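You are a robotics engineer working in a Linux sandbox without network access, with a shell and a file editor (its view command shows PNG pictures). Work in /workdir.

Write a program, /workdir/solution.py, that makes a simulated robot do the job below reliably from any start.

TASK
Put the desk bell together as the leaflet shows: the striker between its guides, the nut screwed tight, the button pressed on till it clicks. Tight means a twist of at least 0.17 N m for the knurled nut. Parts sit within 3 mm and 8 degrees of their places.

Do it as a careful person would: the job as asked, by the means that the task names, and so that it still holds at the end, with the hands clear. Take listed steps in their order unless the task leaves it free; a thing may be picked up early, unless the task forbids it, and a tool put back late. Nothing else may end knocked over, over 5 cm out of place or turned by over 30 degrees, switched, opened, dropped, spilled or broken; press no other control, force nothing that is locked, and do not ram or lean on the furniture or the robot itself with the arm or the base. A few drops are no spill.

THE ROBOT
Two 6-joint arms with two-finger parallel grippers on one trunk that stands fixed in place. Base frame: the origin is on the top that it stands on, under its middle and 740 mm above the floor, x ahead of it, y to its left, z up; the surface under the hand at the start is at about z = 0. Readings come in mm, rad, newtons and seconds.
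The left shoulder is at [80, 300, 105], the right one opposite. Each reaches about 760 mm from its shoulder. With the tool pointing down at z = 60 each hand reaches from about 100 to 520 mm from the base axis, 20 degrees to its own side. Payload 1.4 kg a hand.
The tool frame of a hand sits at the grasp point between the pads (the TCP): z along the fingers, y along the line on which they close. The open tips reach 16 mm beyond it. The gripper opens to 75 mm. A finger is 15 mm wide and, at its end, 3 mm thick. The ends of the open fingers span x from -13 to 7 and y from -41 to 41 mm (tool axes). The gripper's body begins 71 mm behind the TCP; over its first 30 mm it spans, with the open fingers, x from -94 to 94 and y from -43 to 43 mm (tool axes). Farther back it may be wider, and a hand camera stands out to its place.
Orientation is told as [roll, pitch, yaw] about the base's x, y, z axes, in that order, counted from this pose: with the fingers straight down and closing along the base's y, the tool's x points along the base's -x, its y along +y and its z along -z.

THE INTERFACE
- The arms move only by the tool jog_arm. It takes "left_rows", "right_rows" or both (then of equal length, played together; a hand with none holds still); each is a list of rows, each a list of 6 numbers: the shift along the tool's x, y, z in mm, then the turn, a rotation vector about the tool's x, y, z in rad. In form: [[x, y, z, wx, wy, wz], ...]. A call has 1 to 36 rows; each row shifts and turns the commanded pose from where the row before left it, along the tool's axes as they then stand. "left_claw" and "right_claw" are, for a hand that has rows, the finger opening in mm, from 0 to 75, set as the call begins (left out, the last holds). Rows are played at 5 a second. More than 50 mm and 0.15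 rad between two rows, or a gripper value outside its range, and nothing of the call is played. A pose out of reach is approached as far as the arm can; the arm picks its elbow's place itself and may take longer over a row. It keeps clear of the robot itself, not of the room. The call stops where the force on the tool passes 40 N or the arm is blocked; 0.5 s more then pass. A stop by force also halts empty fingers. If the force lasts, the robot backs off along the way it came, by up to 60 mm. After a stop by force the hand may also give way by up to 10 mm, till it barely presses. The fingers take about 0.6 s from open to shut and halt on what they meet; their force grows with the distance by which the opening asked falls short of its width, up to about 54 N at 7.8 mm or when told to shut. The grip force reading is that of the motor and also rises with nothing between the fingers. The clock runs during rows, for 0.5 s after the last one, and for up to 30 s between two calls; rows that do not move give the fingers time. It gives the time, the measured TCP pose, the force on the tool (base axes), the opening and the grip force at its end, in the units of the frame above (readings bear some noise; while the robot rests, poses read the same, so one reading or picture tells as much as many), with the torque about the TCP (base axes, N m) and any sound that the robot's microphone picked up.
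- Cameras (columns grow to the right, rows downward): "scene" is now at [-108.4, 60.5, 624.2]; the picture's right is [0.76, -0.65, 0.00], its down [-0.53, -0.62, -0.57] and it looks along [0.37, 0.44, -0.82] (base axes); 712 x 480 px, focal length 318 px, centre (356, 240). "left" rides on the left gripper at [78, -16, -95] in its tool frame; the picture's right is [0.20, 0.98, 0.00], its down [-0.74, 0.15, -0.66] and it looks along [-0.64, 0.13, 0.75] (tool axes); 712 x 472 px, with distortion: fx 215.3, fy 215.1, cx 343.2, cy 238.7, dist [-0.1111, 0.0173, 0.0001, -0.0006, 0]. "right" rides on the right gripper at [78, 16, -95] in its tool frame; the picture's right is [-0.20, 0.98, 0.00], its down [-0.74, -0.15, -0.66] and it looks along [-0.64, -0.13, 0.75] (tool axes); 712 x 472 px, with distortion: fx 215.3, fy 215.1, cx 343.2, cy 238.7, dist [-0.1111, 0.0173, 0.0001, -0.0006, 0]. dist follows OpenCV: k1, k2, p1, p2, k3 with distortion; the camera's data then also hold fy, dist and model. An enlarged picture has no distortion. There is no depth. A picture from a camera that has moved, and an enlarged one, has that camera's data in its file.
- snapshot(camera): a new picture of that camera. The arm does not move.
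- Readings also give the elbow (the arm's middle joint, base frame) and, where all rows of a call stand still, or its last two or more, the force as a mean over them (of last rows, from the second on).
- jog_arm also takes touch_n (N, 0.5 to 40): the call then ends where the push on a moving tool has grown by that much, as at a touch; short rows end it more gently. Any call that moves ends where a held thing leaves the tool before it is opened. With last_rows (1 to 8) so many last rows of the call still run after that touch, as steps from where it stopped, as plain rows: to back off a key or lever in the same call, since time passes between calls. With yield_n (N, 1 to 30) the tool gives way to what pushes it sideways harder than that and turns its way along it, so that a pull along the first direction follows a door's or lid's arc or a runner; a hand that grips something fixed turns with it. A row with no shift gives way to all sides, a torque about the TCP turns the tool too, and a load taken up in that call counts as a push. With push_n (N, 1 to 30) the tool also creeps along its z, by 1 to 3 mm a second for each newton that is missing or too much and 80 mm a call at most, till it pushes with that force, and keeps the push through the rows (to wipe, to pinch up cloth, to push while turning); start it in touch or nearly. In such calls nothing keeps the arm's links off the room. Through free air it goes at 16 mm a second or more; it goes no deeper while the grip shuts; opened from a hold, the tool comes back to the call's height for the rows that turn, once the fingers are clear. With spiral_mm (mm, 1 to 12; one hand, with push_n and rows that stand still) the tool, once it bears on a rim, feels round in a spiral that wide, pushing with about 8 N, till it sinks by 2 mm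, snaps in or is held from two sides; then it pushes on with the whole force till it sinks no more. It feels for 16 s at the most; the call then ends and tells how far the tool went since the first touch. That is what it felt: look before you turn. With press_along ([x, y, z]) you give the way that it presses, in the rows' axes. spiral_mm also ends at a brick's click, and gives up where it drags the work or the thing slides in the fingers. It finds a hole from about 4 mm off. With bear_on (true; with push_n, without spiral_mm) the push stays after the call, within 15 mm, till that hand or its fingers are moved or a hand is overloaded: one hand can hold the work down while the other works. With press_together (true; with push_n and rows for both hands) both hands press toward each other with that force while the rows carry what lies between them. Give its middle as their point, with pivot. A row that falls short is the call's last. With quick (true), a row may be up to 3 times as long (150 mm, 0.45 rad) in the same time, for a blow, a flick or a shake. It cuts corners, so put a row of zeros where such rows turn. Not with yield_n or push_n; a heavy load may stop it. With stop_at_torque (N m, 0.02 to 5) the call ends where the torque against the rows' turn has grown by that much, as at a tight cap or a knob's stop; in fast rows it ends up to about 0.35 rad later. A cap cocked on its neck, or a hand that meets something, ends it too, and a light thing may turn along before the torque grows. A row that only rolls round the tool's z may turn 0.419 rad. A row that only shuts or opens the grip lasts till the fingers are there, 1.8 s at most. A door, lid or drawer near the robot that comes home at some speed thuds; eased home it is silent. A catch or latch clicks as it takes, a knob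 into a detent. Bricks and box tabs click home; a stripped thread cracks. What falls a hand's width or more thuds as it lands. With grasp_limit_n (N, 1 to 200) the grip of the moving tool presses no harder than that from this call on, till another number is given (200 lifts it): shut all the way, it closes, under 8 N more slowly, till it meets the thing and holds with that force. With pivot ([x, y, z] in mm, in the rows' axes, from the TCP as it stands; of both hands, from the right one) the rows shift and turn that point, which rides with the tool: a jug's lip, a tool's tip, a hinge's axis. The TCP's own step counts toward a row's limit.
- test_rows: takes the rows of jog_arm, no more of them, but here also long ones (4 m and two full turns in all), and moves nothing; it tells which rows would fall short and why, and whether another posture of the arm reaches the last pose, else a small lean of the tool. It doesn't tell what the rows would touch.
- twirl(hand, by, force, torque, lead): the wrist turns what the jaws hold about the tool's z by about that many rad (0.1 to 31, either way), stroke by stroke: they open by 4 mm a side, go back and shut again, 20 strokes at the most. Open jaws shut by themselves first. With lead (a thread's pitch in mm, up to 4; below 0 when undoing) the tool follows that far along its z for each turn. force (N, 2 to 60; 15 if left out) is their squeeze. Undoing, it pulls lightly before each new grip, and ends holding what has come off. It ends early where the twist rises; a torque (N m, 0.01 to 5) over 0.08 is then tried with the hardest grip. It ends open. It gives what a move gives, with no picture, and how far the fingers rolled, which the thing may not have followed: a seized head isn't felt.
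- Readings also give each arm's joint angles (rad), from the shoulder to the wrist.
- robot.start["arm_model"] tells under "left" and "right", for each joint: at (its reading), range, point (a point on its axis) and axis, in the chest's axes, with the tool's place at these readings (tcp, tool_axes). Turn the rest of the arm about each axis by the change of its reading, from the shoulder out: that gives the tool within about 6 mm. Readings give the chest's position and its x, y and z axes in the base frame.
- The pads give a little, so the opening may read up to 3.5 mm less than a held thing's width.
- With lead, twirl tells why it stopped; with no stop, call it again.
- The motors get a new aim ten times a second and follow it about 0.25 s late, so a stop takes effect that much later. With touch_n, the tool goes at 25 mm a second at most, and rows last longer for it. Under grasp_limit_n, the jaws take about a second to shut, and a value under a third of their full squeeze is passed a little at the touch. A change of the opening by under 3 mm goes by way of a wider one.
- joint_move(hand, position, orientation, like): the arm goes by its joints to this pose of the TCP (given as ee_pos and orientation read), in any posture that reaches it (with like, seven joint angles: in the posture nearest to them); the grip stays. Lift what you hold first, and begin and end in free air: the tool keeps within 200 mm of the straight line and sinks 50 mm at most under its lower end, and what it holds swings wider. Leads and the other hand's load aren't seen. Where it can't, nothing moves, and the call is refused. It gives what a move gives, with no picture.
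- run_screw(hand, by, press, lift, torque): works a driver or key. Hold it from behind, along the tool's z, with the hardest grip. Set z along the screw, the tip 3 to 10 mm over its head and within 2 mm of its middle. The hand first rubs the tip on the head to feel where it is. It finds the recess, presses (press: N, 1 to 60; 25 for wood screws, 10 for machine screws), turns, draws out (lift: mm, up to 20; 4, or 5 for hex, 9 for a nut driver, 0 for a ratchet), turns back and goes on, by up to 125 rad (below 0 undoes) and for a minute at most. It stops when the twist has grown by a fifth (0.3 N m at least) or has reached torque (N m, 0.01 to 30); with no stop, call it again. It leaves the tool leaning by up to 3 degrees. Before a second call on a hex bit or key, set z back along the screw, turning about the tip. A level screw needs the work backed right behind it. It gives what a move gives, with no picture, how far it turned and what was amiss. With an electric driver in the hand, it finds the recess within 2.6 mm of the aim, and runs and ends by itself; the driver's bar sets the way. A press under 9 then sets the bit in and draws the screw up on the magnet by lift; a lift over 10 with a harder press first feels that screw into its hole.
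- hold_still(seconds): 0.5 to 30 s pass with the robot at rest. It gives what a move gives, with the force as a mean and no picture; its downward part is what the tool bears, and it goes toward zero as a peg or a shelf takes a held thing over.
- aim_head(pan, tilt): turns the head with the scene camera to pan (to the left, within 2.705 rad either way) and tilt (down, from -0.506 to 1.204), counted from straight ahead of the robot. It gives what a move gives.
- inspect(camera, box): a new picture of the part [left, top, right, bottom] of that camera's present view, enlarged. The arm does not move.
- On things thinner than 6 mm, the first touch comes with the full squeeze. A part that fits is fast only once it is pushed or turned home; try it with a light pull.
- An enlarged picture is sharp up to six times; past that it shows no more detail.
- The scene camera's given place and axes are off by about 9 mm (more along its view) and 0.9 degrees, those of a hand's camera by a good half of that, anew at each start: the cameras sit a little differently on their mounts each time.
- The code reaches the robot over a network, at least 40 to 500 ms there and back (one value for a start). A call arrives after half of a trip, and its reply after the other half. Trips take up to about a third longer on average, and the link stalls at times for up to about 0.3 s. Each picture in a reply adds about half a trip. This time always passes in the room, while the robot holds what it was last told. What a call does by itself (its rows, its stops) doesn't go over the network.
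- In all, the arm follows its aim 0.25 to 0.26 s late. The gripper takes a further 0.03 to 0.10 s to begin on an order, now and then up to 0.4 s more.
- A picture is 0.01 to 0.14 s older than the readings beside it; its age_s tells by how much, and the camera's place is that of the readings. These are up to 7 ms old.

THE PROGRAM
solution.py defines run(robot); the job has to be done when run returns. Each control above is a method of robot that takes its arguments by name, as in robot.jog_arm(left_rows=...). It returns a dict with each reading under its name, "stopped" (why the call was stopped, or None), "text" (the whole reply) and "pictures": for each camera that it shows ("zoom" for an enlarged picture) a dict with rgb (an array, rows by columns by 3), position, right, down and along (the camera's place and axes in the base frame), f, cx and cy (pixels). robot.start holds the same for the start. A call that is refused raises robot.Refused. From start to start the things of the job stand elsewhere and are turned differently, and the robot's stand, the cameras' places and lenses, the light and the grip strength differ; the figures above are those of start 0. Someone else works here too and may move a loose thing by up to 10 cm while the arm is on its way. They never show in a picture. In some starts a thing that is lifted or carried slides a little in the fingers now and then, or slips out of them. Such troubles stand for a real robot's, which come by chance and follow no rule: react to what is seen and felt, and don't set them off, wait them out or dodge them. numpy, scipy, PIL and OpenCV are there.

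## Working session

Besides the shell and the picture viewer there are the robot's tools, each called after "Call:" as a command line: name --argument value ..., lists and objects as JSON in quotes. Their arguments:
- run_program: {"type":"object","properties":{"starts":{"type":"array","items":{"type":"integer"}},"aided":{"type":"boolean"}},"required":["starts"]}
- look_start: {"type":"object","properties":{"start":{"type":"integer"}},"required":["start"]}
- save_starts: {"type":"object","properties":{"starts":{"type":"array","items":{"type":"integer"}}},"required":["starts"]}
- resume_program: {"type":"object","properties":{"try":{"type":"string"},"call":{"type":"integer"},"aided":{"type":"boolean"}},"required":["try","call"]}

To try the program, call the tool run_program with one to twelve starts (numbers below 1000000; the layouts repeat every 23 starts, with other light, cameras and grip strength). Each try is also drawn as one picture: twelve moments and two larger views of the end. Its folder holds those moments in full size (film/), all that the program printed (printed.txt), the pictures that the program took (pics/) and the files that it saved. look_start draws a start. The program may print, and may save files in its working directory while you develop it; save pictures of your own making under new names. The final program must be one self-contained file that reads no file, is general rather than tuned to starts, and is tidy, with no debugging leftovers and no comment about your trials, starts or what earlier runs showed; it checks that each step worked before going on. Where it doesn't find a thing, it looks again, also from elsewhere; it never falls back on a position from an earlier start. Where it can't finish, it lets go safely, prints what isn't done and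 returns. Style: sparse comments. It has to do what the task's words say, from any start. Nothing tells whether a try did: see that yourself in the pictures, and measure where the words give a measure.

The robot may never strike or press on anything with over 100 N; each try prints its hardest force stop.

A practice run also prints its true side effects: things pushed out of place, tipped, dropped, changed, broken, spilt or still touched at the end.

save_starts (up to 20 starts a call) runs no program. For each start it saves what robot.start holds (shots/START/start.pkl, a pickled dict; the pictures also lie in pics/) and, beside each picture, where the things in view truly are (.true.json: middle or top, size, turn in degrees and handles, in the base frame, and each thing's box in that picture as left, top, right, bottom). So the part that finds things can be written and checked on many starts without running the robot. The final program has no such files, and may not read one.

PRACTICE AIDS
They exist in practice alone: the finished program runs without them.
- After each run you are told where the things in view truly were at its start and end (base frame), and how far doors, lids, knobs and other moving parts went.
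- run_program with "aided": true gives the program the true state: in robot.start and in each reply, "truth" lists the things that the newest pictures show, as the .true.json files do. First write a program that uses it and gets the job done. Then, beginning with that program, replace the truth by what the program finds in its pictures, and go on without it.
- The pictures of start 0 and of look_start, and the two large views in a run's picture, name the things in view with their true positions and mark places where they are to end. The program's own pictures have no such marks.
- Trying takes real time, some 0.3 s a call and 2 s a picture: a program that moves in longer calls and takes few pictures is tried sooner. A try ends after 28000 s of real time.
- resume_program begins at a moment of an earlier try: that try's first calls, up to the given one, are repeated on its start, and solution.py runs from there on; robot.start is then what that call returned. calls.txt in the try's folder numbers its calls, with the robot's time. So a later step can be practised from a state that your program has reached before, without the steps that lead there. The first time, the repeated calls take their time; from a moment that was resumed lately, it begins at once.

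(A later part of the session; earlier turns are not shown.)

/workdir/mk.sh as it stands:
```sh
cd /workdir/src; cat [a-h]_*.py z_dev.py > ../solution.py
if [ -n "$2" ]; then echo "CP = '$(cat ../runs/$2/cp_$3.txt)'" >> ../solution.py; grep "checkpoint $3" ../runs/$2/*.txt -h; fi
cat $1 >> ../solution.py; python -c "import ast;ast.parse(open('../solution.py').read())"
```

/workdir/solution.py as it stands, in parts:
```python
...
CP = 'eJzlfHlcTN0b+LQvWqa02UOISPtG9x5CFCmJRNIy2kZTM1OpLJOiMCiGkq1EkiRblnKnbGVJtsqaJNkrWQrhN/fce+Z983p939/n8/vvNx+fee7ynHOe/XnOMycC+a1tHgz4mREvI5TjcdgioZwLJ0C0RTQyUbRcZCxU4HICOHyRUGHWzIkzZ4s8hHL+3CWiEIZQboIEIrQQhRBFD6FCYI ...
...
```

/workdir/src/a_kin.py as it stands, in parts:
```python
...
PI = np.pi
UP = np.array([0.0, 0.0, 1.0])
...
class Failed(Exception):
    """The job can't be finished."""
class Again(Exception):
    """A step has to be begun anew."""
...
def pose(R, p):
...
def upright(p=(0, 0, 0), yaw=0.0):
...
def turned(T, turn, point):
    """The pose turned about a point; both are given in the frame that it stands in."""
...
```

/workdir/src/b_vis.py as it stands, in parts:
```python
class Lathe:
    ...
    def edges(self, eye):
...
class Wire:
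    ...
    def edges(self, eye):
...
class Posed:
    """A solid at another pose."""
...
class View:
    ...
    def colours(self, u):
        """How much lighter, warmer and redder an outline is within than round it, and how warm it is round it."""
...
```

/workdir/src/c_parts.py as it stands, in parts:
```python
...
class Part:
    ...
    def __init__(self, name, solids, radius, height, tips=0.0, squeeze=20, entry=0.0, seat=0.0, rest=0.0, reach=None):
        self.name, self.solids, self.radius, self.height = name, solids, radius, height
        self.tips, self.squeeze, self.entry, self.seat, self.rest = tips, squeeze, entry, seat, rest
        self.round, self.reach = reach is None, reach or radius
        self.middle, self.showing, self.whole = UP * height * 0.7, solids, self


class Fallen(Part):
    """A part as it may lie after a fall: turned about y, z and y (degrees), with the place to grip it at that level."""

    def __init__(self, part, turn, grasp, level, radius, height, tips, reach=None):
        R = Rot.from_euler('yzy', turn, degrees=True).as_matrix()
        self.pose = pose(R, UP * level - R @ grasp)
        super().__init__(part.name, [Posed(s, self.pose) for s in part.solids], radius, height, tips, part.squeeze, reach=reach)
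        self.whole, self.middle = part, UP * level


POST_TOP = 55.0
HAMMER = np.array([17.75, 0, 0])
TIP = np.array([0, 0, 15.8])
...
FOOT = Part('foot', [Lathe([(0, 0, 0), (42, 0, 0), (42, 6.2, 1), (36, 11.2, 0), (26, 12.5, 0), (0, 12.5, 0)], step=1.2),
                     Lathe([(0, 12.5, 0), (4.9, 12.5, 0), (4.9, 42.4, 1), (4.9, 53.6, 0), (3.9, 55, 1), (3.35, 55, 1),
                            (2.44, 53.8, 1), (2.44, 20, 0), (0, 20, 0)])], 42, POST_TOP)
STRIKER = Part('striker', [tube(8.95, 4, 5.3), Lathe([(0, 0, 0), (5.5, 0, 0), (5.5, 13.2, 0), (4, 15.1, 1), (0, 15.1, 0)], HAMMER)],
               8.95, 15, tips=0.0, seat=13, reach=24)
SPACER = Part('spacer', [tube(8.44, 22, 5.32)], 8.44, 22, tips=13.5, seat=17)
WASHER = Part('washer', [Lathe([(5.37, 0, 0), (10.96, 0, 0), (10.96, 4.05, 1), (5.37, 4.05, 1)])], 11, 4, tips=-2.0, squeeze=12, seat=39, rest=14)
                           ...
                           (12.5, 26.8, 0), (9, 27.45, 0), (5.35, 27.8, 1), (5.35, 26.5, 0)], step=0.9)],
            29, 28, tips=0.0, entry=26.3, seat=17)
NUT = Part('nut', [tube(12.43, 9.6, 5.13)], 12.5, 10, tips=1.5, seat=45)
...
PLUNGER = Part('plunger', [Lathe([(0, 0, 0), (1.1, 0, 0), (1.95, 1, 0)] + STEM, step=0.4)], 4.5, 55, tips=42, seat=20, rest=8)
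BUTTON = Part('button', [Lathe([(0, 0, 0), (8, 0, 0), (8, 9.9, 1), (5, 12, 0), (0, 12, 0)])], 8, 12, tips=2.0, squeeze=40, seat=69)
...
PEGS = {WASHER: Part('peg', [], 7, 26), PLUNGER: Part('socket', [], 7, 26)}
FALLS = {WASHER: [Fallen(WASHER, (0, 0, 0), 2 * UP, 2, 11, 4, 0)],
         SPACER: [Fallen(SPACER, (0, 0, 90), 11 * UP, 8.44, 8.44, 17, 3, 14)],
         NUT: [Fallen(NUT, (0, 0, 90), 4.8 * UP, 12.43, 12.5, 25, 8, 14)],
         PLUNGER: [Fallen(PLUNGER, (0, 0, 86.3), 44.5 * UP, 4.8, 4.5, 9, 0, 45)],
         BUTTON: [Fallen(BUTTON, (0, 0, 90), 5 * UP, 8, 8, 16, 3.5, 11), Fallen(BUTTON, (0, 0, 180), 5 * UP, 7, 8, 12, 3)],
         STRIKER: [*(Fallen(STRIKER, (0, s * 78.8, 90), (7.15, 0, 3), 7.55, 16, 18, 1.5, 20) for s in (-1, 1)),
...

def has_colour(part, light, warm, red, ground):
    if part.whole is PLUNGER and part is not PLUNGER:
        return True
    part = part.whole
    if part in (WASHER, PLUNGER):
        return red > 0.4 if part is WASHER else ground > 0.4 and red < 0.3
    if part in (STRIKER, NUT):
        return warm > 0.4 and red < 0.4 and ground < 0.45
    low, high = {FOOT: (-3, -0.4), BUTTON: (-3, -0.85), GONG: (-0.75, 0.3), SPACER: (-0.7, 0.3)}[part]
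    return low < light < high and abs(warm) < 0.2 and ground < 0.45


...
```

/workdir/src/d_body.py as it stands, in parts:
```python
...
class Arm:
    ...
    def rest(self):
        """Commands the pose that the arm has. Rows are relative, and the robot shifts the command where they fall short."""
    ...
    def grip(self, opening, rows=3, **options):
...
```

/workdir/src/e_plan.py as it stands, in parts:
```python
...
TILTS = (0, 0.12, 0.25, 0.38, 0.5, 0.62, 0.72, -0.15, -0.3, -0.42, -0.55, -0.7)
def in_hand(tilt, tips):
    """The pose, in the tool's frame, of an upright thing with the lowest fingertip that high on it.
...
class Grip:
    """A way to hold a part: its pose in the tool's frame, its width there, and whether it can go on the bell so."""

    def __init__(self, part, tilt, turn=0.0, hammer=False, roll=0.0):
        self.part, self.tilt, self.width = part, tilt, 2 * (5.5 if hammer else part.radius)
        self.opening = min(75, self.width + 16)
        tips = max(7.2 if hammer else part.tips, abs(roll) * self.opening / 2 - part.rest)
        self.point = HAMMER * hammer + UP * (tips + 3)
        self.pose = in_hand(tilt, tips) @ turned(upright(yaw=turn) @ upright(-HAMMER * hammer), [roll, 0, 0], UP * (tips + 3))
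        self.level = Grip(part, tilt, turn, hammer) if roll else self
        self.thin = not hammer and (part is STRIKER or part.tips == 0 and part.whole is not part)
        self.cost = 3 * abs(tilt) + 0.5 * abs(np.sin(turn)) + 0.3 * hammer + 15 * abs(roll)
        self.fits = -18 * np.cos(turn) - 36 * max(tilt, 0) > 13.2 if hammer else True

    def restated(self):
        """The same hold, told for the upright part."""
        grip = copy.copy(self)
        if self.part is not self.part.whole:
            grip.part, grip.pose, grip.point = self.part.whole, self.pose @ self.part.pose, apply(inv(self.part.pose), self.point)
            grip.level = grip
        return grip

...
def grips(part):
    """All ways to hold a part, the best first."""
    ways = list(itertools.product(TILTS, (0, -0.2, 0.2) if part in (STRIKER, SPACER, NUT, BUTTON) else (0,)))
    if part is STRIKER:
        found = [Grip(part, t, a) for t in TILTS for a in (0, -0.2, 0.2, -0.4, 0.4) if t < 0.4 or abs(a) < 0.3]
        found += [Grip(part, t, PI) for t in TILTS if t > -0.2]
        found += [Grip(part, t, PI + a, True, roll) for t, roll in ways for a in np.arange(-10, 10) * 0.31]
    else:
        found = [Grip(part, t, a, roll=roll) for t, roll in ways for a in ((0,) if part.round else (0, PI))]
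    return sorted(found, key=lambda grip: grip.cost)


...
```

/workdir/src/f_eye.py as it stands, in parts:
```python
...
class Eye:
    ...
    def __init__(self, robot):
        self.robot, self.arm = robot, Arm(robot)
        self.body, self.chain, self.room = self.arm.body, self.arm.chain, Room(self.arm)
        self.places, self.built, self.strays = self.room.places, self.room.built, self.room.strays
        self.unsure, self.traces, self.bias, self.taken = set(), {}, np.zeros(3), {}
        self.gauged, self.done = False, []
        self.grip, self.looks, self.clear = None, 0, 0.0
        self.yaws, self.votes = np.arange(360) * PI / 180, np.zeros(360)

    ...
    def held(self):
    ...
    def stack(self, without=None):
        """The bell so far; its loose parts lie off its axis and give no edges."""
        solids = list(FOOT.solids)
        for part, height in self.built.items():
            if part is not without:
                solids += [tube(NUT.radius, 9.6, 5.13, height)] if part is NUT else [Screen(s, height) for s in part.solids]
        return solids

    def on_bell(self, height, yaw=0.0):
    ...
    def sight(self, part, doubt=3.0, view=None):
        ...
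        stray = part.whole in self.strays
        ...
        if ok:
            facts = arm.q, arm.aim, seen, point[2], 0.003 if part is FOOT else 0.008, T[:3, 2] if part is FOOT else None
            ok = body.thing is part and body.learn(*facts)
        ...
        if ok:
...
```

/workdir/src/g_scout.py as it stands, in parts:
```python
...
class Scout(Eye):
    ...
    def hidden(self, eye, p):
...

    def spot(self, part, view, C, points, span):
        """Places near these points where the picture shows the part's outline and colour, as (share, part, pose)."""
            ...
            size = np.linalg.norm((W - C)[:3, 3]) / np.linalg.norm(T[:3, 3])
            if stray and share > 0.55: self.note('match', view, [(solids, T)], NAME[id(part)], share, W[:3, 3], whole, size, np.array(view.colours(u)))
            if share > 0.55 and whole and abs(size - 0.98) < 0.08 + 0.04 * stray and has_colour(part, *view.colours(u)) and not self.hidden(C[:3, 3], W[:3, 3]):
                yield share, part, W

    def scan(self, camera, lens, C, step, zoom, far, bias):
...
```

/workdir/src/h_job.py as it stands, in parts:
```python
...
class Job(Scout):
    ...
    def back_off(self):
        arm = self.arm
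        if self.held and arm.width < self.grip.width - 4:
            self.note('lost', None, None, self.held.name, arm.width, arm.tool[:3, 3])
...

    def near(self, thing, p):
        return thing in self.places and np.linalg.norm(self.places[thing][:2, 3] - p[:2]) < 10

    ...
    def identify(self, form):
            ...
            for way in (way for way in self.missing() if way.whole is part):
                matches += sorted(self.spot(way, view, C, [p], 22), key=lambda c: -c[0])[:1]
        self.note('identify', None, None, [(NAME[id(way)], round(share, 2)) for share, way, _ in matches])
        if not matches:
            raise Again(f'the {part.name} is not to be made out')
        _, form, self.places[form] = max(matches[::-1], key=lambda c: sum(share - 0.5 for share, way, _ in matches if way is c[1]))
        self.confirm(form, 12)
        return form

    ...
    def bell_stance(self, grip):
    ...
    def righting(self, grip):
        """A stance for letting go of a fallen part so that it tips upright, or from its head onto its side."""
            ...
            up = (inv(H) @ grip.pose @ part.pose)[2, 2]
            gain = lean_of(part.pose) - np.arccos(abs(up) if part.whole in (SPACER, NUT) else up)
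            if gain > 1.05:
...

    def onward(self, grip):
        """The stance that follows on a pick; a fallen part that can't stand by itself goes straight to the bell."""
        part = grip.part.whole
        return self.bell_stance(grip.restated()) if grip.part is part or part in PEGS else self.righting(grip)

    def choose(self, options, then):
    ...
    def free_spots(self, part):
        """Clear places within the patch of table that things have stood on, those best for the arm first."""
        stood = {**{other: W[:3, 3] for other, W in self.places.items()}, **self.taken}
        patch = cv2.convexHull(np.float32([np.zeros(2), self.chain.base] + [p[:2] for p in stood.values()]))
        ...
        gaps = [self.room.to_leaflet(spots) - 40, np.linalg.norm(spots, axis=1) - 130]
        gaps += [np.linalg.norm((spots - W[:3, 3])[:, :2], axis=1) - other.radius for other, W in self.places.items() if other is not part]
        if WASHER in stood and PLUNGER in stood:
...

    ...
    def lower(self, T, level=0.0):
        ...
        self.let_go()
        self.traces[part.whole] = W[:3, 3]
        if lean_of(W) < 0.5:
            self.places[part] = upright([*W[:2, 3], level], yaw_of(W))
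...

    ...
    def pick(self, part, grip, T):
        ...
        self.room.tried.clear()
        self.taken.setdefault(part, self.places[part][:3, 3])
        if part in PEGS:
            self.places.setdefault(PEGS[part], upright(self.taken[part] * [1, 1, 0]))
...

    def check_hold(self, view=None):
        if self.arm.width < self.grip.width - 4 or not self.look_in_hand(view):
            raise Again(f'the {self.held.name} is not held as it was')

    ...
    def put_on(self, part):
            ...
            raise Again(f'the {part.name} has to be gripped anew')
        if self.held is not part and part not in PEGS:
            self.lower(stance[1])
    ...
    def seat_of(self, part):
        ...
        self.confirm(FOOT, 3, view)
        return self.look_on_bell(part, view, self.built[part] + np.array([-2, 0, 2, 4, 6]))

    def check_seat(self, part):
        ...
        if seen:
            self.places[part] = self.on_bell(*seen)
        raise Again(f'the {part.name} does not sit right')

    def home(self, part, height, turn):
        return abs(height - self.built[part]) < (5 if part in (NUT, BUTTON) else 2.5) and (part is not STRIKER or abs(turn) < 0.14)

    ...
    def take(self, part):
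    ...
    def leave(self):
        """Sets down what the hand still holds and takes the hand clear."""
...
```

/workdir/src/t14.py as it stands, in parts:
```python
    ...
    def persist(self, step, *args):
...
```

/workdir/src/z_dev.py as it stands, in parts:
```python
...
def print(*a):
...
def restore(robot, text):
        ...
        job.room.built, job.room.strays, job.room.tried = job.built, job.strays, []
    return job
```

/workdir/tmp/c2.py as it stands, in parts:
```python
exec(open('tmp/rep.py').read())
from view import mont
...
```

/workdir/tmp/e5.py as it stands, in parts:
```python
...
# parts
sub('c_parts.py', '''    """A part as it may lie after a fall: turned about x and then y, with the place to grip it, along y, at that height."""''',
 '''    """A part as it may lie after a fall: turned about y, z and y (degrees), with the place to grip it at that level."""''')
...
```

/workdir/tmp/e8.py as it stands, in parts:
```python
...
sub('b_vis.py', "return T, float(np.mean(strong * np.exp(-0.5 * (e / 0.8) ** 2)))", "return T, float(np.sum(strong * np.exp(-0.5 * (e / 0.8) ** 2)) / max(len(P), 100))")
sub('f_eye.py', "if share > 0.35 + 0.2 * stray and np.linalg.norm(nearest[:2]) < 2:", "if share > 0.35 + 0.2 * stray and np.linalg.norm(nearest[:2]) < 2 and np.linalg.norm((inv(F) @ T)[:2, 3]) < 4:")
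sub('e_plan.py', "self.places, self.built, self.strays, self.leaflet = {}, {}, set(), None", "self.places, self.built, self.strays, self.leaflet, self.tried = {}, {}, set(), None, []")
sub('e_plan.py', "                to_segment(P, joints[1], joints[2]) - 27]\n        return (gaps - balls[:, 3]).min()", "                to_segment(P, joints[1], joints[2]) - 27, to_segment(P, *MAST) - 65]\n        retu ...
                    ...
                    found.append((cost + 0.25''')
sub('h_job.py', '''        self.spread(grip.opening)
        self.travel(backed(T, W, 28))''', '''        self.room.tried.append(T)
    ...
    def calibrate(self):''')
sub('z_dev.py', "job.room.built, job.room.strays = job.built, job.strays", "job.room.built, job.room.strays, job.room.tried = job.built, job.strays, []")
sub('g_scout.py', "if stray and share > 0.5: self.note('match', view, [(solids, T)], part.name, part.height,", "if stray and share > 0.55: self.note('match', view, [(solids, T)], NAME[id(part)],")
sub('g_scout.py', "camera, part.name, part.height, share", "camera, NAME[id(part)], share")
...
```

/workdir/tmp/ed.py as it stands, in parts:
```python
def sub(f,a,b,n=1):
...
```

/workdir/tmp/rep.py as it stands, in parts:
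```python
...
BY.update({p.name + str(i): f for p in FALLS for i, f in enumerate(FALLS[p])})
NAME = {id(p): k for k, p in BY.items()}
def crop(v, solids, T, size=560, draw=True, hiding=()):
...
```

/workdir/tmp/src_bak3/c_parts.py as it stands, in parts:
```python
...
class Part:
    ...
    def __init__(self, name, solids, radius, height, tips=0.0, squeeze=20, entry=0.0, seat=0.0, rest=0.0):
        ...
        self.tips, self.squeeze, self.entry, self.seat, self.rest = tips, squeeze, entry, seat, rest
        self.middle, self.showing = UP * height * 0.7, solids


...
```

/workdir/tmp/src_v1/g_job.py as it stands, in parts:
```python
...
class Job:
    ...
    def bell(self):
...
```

View /workdir/tmp/ov.png

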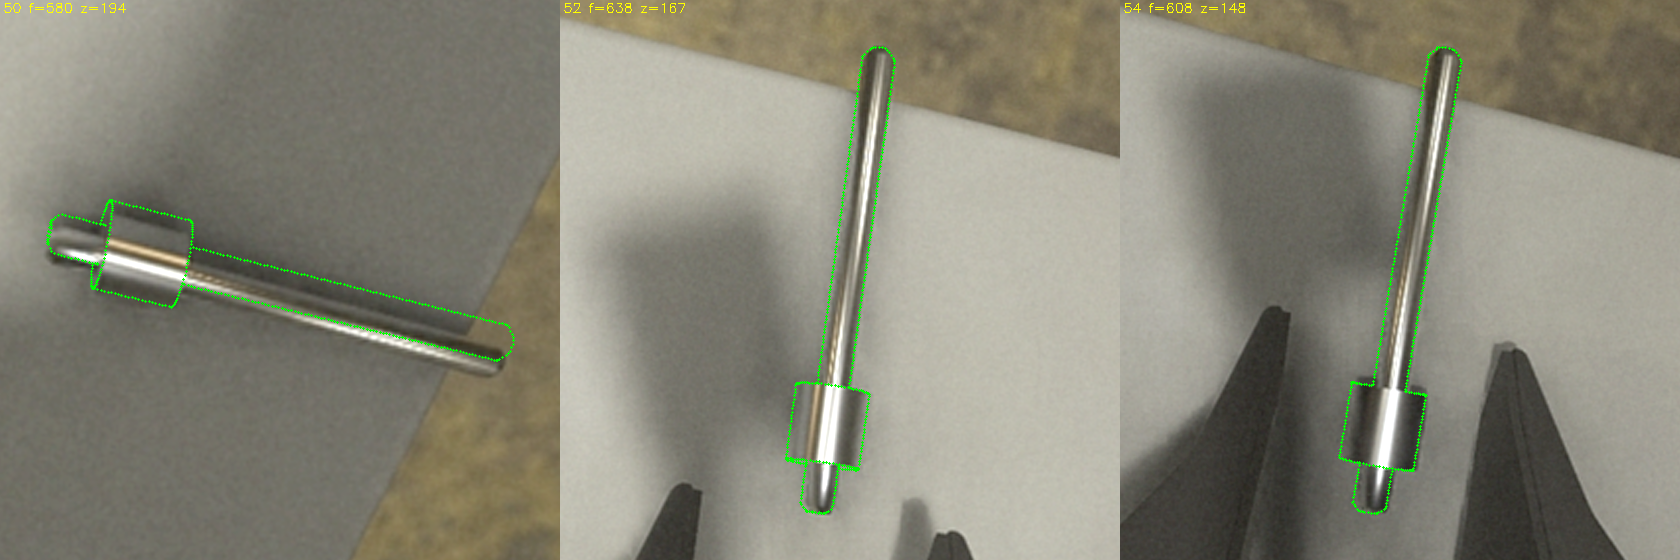

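```bash
cd /workdir && cat > src/t15.py <<'EOF'
def run(robot):
    job = restore(robot, CP); arm = job.arm
    arm.take(robot.hold_still(seconds=0.5)); arm.aim = arm.q; arm.rest()
    job.places.pop(NUT); job.unsure.discard(NUT); job.built[NUT] = 44.5; job.body.thing = None
    _stroke = Job.stroke; n = [0]
    def stroke(self, *a):
        n[0] += 1
        if n[0] > 3: raise Failed('enough')
        return _stroke(self, *a)
    Job.stroke = stroke
    try:
        job.persist(job.screw); print('DONE')
    except (Failed, robot.Refused) as why: print('FAILED', why)
    except Exception: print('Error', traceback.format_exc())
    job.leave()
EOF
sh mk.sh t15.py 058_start303 beforenut
```

```text
checkpoint beforenut after call 378
```

Call:
resume_program --try "058_start303" --call 498 --aided true

```text
start 303: the program ran to its end; ended at 856 s after 96 calls; force stops 0; side effects: none; picture: runs/060_start303/film.png
truly, at the start (base frame, mm): bell foot middle [406.0, 314.0, 28.0], turned 146.0 degrees; bell striker middle [445.0, 419.0, 8.0], turned -57.0 degrees; bell spacer middle [330.0, 610.0, 11.0], turned 2.0 degrees; bell gong middle [266.0, 244.0, 14.0], turned -13.0 degrees; knurled nut middle [224.0, 367.0, 5.0], turned 73.0 degrees; bell button middle [109.0, 219.0, 6.0], turned 23.0 degrees; bell leaflet middle [631.0, 203.0, 133.0], turned -133.0 degrees; bell parts board middle [557.0, 476.0, 13.0], turned -118.0 degrees
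truly, at the end (base frame, mm): bell foot middle [406.0, 313.0, 28.0], turned 143.0 degrees; bell gong middle [406.0, 313.0, 31.0], turned 127.0 degrees; bell plunger middle [581.0, 520.0, 36.0], turned -119.0 degrees; knurled nut middle [406.0, 314.0, 50.0], turned -111.0 degrees; bell button middle [109.0, 219.0, 6.0], turned 23.0 degrees; bell leaflet middle [631.0, 203.0, 133.0], turned -133.0 degrees; bell parts board middle [557.0, 476.0, 13.0], turned -119.0 degrees
FAILED enough
```

```bash
cd /workdir && python lg.py 060 "on bell|twists"
```

```text
===== runs/060_start303
 726.4 [4] on bell nut 0.817 [-0.   -0.   44.32] [-0.38  0.11 44.81] [0.06 0.29 0.  ]
 748.4 twists [0, 0.01, 0.12, 0.14, 0.16, 0.17, 0.16, 0.14, 0.16, 0.09, 0.11, 0.13, 0.18, 0.14, 0.15, 0.11] [2.8, -0.7, 18.9]
 764.1 [7] on bell nut 0.837 [ 0.    0.   44.35] [-0.46  0.12 44.94] [-0.14  0.33 -0.  ]
 791.6 twists [0, -0.02, 0.15, 0.15, 0.13, 0.17, 0.14, 0.15, 0.13, 0.11, 0.17, 0.12, 0.14, 0.13, 0.14, 0.13] [1.8, -0.1, 19.4
 806.8 [10] on bell nut 0.848 [ 0.    0.01 44.39] [-0.43  0.13 44.92] [0.04 0.38 0.  ]
 832.8 twists [0, 0.01, 0.18, 0.19, 0.14, 0.13, 0.15, 0.16, 0.14, 0.12, 0.13, 0.14, 0.1, 0.15, 0.1, 0.15] [1.2, -1.1, 20.3] 2
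 848.3 [13] on bell nut 0.850 [ 0.    0.   44.41] [-0.42  0.12 44.94] [-0.02  0.36  0.  ]
FAILED enough
```

```bash
cd /workdir && cat > tmp/e11.py <<'EOF'
from ed import sub
s = open('/workdir/src/c_parts.py').read()
a, b = s.index('class Fallen'), s.index('POST_TOP = ')
s = s[:a] + '''class Fallen(Part):
    """A part as it may lie after a fall: turned about y, z and y (degrees), with the place to grip it along y at that level.
    handles: places to grip it along x instead, as (x, y, width, tips)."""

    def __init__(self, part, turn, grasp, level, radius, height, tips, reach=None, handles=()):
        R = Rot.from_euler('yzy', turn, degrees=True).as_matrix()
        self.pose = pose(R, UP * level - R @ grasp)
        super().__init__(part.name, [Posed(s, self.pose) for s in part.solids], radius, height, tips, part.squeeze, reach=reach)
        self.whole, self.middle, self.handles = part, UP * level, handles


''' + s[b:]
a, b = s.index('FALLS = '), s.index('def has_colour')
s = s[:a] + '''FALLS = {STRIKER: [*(Fallen(STRIKER, (0, s * 78.8, 90), (7.15, 0, 3), 7.55, 16, 18, 1.5, 20, [(4.5, s * 10.4, 15.1, 2), (-1, -s * 7, 4, 6)])
                     for s in (-1, 1)),
                   Fallen(STRIKER, (26, 90, 180), (7.15, 0, 6.6), 4.7, 17.3, 18, 0, 20, [(0, -8, 17.9, 1), (0, 9.5, 11, 4)])],
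         SPACER: [Fallen(SPACER, (0, 0, 90), 11 * UP, 8.44, 8.44, 17, 3, 14, [(0, 0, 22, 3)])],
         WASHER: [Fallen(WASHER, (0, 0, 0), 2 * UP, 2, 11, 4, 0), Fallen(WASHER, (0, 0, 90), 2 * UP, 11, 11, 22, 7, 12, [(0, 0, 4, 10)])],
         NUT: [Fallen(NUT, (0, 0, 90), 4.8 * UP, 12.43, 12.5, 25, 8, 14, [(0, 0, 9.6, 10)])],
         PLUNGER: [Fallen(PLUNGER, (0, 0, 86.3), 44.5 * UP, 4.8, 4.5, 9, 0, 45)],
         BUTTON: [Fallen(BUTTON, (0, 0, 90), 5 * UP, 8, 8, 16, 3.5, 11, [(1, 0, 12, 4)]), Fallen(BUTTON, (0, 0, 180), 5 * UP, 7, 8, 12, 3)]}
UPTURNED_NUT = Fallen(NUT, (0, 0, 180), 4.8 * UP, 4.8, 12.5, 10, 1.5)


''' + s[b:]
open('/workdir/src/c_parts.py', 'w').write(s)
sub('c_parts.py', "self.middle, self.showing, self.whole = UP * height * 0.7, solids, self", "self.middle, self.showing, self.whole, self.handles = UP * height * 0.7, solids, self, ()")
sub('c_parts.py', "29, 28, tips=0.0,", "29, 28, tips=0.1,")
s = open('/workdir/src/e_plan.py').read()
a, b = s.index('    def __init__(self, part, tilt'), s.index('    def restated')
s = s[:a] + '''    def __init__(self, part, tilt, turn=0.0, handle=None, roll=0.0):
        x, y, self.width, tips = handle or (0, 0, 2 * part.radius, part.tips)
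        self.part, self.tilt, self.opening, self.thin = part, tilt, min(75, self.width + 16), tips == 0
        tips = max(tips, abs(roll) * self.opening / 2 - part.rest)
        self.point = np.array([x, y, tips + 3])
        self.pose = in_hand(tilt, tips) @ turned(upright(yaw=turn) @ upright([-x, -y, 0]), [roll, 0, 0], UP * (tips + 3))
        self.level = Grip(part, tilt, turn, handle) if roll else self
        self.cost = 3 * abs(tilt) + 0.5 * abs(np.sin(turn)) + 0.3 * bool(handle) + 15 * abs(roll)
        self.fits = not handle or -18 * np.cos(turn) - 36 * max(tilt, 0) > 13.2

''' + s[b:]
open('/workdir/src/e_plan.py', 'w').write(s)
sub('e_plan.py', "Grip(part, t, PI + a, True, roll)", "Grip(part, t, PI + a, (HAMMER[0], 0, 11, 7.2), roll)")
sub('e_plan.py', '''else (0, PI))]
''', '''else (0, PI))]
        found += [Grip(part, t, a, handle) for t in TILTS for a in (-PI / 2, PI / 2) for handle in part.handles]
''')
sub('f_eye.py', "0.003 if part is FOOT else 0.008,", "0.003 if part is FOOT else 0.008 if part is part.whole else 0.02,")
sub('f_eye.py', "if part is NUT else [Screen", "if part is NUT and NUT in self.done else [Screen")
sub('f_eye.py', "self.gauged, self.done = False, []", "self.gauged, self.done, self.blanks, self.axis = False, [], [], UP")
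sub('g_scout.py', "def spot(self, part, view, C, points, span):", "def spot(self, part, view, C, points, span, least=0.55):")
sub('g_scout.py', "if stray and share > 0.55: self.note", "if stray and share > least and whole: self.note")
sub('g_scout.py', '''            if share > 0.55 and whole and abs(size - 0.98) < 0.08 + 0.04 * stray and has_colour(part, *view.colours(u)) and not self.hidden(C[:3, 3], W[:3, 3]):
                yield share, part, W
''', '''            if share > least and whole and abs(size - 0.98) < 0.08 + 0.04 * stray and not self.hidden(C[:3, 3], W[:3, 3]):
                share -= 0 if has_colour(part, *view.colours(u)) else 0.13 if stray else 1
                if share > least and sum(np.linalg.norm(W[:2, 3] - p[:2]) < 12 for p in self.blanks) < 2:
                    yield share, part, W
''')
sub('h_job.py', "self.spot(way, view, C, [p], 22)", "self.spot(way, view, C, [p], 22, 0.4)")
sub('h_job.py', "            raise Again(f'the {part.name} is not to be made out')", "            self.blanks.append(p)\n            raise Again(f'the {part.name} is not to be made out')")
sub('h_job.py', '''        _, form, self.places[form] = max(matches[::-1], key=lambda c: sum(share - 0.5 for share, way, _ in matches if way is c[1]))
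''', '''        _, form, W = max(matches, key=lambda c: c[0] + sum(share - 0.4 for share, way, _ in matches if way is c[1]))
        backwards = form in FALLS[NUT] and W[:3, 0] @ self.axis < 0
        self.places[form] = W @ upright(yaw=PI * backwards)
''')
sub('h_job.py', "        self.traces[part.whole] = W[:3, 3]\n", "        self.traces[part.whole], self.axis = W[:3, 3], (W @ part.pose)[:3, 2]\n")
sub('c_parts.py', "        self.middle, self.showing, self.whole, self.handles = UP * height * 0.7, solids, self, ()", "        self.middle, self.showing = UP * height * 0.7, solids\n        self.whole, self.pose, self.handles = self, np.eye(4), ()")
sub('c_parts.py', '''        self.pose = pose(R, UP * level - R @ grasp)
        super().__init__(part.name, [Posed(s, self.pose) for''', '''        T = pose(R, UP * level - R @ grasp)
        super().__init__(part.name, [Posed(s, T) for''')
sub('c_parts.py', "self.whole, self.middle, self.handles = part, UP * level, handles", "self.whole, self.pose, self.middle, self.handles = part, T, UP * level, handles")
sub('h_job.py', "abs(up) if part.whole in (SPACER, NUT) else up", "abs(up) if part.whole in (SPACER, WASHER) else up")
sub('h_job.py', '''        """The stance that follows on a pick; a fallen part that can't stand by itself goes straight to the bell."""
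        part = grip.part.whole
        return self.bell_stance(grip.restated()) if grip.part is part or part in PEGS else self.righting(grip)
''', '''        """The stance that follows on a pick."""
        return self.righting(grip) if grip.part.toppled else self.bell_stance(grip.restated())
''')
sub('h_job.py', "if self.held is not part and part not in PEGS:", "if self.held.toppled:")
sub('c_parts.py', '''        self.whole, self.pose, self.handles = self, np.eye(4), ()
''', '''        self.whole, self.pose, self.handles = self, np.eye(4), ()

    @property
    def toppled(self):
        """Whether it has to be stood up on the table first; the plunger can't stand there."""
        return self.pose[2, 2] < 0.5 and self.whole is not PLUNGER
''')
sub('h_job.py', '''            self.places[part] = self.on_bell(*seen)
''', '''            missed_thread = part is NUT and seen[0] < NUT.seat + 2
            self.places[UPTURNED_NUT if missed_thread else part] = self.on_bell(*seen)
''')
sub('h_job.py', "return abs(height - self.built[part]) < (5 if part in (NUT, BUTTON) else 2.5)", "return abs(height - self.built[part]) < {NUT: 3, BUTTON: 5}.get(part, 2.5)")
sub('h_job.py', "self.built[part] + np.array([-2, 0, 2, 4, 6]))", "self.built[part] + np.arange(-6 if part is NUT else -2, 7, 2))")
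sub('h_job.py', '''        self.taken.setdefault(part, self.places[part][:3, 3])
''', '''        self.taken.setdefault(part.whole, self.places[part][:3, 3])
''')
sub('h_job.py', "stood = {**{other: W[:3, 3]", "stood = {**{other.whole: W[:3, 3]")
sub('h_job.py', "axis=1) - other.radius for other", "axis=1) - other.reach for other")
sub('h_job.py', "if self.held and arm.width < self.grip.width - 4:", "if self.held and self.empty():")
sub('h_job.py', "if self.arm.width < self.grip.width - 4 or not", "if self.empty() or not")
sub('h_job.py', '''    def near(self''', '''    def empty(self):
        return self.arm.width < max(self.grip.width - 4, 1)

    def near(self''')
sub('z_dev.py', "NAME = {", "BY['nutover'] = UPTURNED_NUT\nNAME = {")
sub('z_dev.py', "    return job\n", "    job.__dict__.setdefault('blanks', []); job.__dict__.setdefault('axis', UP)\n    return job\n")
EOF
./py tmp/e11.py; cat > tmp/f1.py <<'EOF'
exec(open('tmp/rep.py').read())
for p,ways in FALLS.items():
    for w in ways:
        P=np.concatenate([s.edges(np.array(e,float))[0] for s in w.solids for e in ((900,0,5),(0,900,5),(1,0,900))])
        print(NAME[id(w)],'min',P.min(0),'max',P.max(0),'up',w.pose[:3,2], [(lambda Q:(Q.min(0),Q.max(0)))(np.concatenate([s.edges(np.array(e,float))[0] for e in ((900,0,5),(0,900,5),(1,0,900))])) for s in w.solids] if p is STRIKER else '', w.handles)
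EOF
./py tmp/f1.py; grep -h "on bell nut" runs/05[24]*/log.txt | awk '{print $0}' | sed 's/.*\[ *\([^]]*\)\] \[.*\] \[.*/\1/' | awk '{print int($3*2)/2}' | sort -n | uniq -c | tail -5
```

```text
striker0 min [ -3.   -15.9   -0.01] max [12.1  15.96 17.89] up [1. 0. 0.] [(array([-3.  , -1.94, -0.01]), array([ 1.  , 15.96, 17.89])), (array([ -3.  , -15.9 ,  -0.01]), array([12.1 , -4.9 , 10.99]))] [(4.5, -10.4, 15.1, 2), (-1, 7, 4, 6)]
striker1 min [ -3.   -15.96  -0.01] max [12.1  15.9  17.89] up [1. 0. 0.] [(array([ -3.  , -15.96,  -0.01]), array([ 1.  ,  1.94, 17.89])), (array([-3.  ,  4.9 , -0.01]), array([12.1 , 15.9 , 10.99]))] [(4.5, 10.4, 15.1, 2), (-1, -7, 4, 6)]
striker2 min [ -8.95 -17.36  -0.05] max [ 8.95 17.36 17.69] up [ 0.    0.44 -0.9 ] [(array([ -8.95, -17.36,  -0.02]), array([ 8.95,  0.48, 11.42])), (array([-5.5 ,  1.69, -0.05]), array([ 5.5 , 17.36, 17.69]))] [(0, -8, 17.9, 1), (0, 9.5, 11, 4)]
spacer0 min [-11.    -8.44   0.  ] max [11.    8.44 16.88] up [1. 0. 0.]  [(0, 0, 22, 3)]
washer0 min [-10.96 -10.96   0.  ] max [10.96 10.96  4.05] up [0. 0. 1.]  ()
washer1 min [ -2.   -10.96   0.04] max [ 2.05 10.96 21.96] up [1. 0. 0.]  [(0, 0, 4, 10)]
nut0 min [ -4.8  -12.43   0.  ] max [ 4.8  12.43 24.86] up [1. 0. 0.]  [(0, 0, 9.6, 10)]
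plunger0 min [-44.48  -4.5    0.02] max [10.55  4.5   9.59] up [1.   0.   0.06]  ()
button0 min [-5. -8.  0.] max [ 7.  8. 16.] up [1. 0. 0.]  [(1, 0, 12, 4)]
button1 min [-8. -8.  0.] max [ 8.  8. 12.] up [ 0.  0. -1.]  ()
     11 48
      5 48.5
      6 49
     21 49.5
      1 50
```

```bash
cd /workdir && ls && wc -l src/*.py && cat mk.sh mkd.sh
```

```text
an1.py
an2.py
an3.py
arm0.py
cal0.py
cal1.py
dev.py
exp.py
geo.py
geo2.py
geo3.py
geo4.py
kin.py
lg.py
lib.py
mk.sh
mkd.sh
mont.py
ov.py
pics
py
runs
shots
solution.py
src
start0
summ.py
tab.py
tmp
view.py
vis.py
   155 src/a_kin.py
   237 src/b_vis.py
   105 src/c_parts.py
   274 src/d_body.py
   183 src/e_plan.py
   206 src/f_eye.py
   148 src/g_scout.py
   516 src/h_job.py
     7 src/t1.py
    16 src/t10.py
    19 src/t11.py
    24 src/t12.py
    14 src/t13.py
    63 src/t14.py
    15 src/t15.py
    48 src/t2.py
    53 src/t3.py
    24 src/t4.py
    23 src/t5.py
    46 src/t6.py
    26 src/t7.py
    31 src/t8.py
    10 src/t9.py
    77 src/z_dev.py
  2320 total
cd /workdir/src; cat [a-h]_*.py z_dev.py > ../solution.py
if [ -n "$2" ]; then echo "CP = '$(cat ../runs/$2/cp_$3.txt)'" >> ../solution.py; grep "checkpoint $3" ../runs/$2/*.txt -h; fi
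cat $1 >> ../solution.py; python -c "import ast;ast.parse(open('../solution.py').read())"
# usage: sh mkd.sh "PLAN=...;SEED=..;UPTO=.." [RUNDIR CHECKPOINT]
sh /workdir/mk.sh t14.py $2 $3; echo "$1" >> /workdir/solution.py
```

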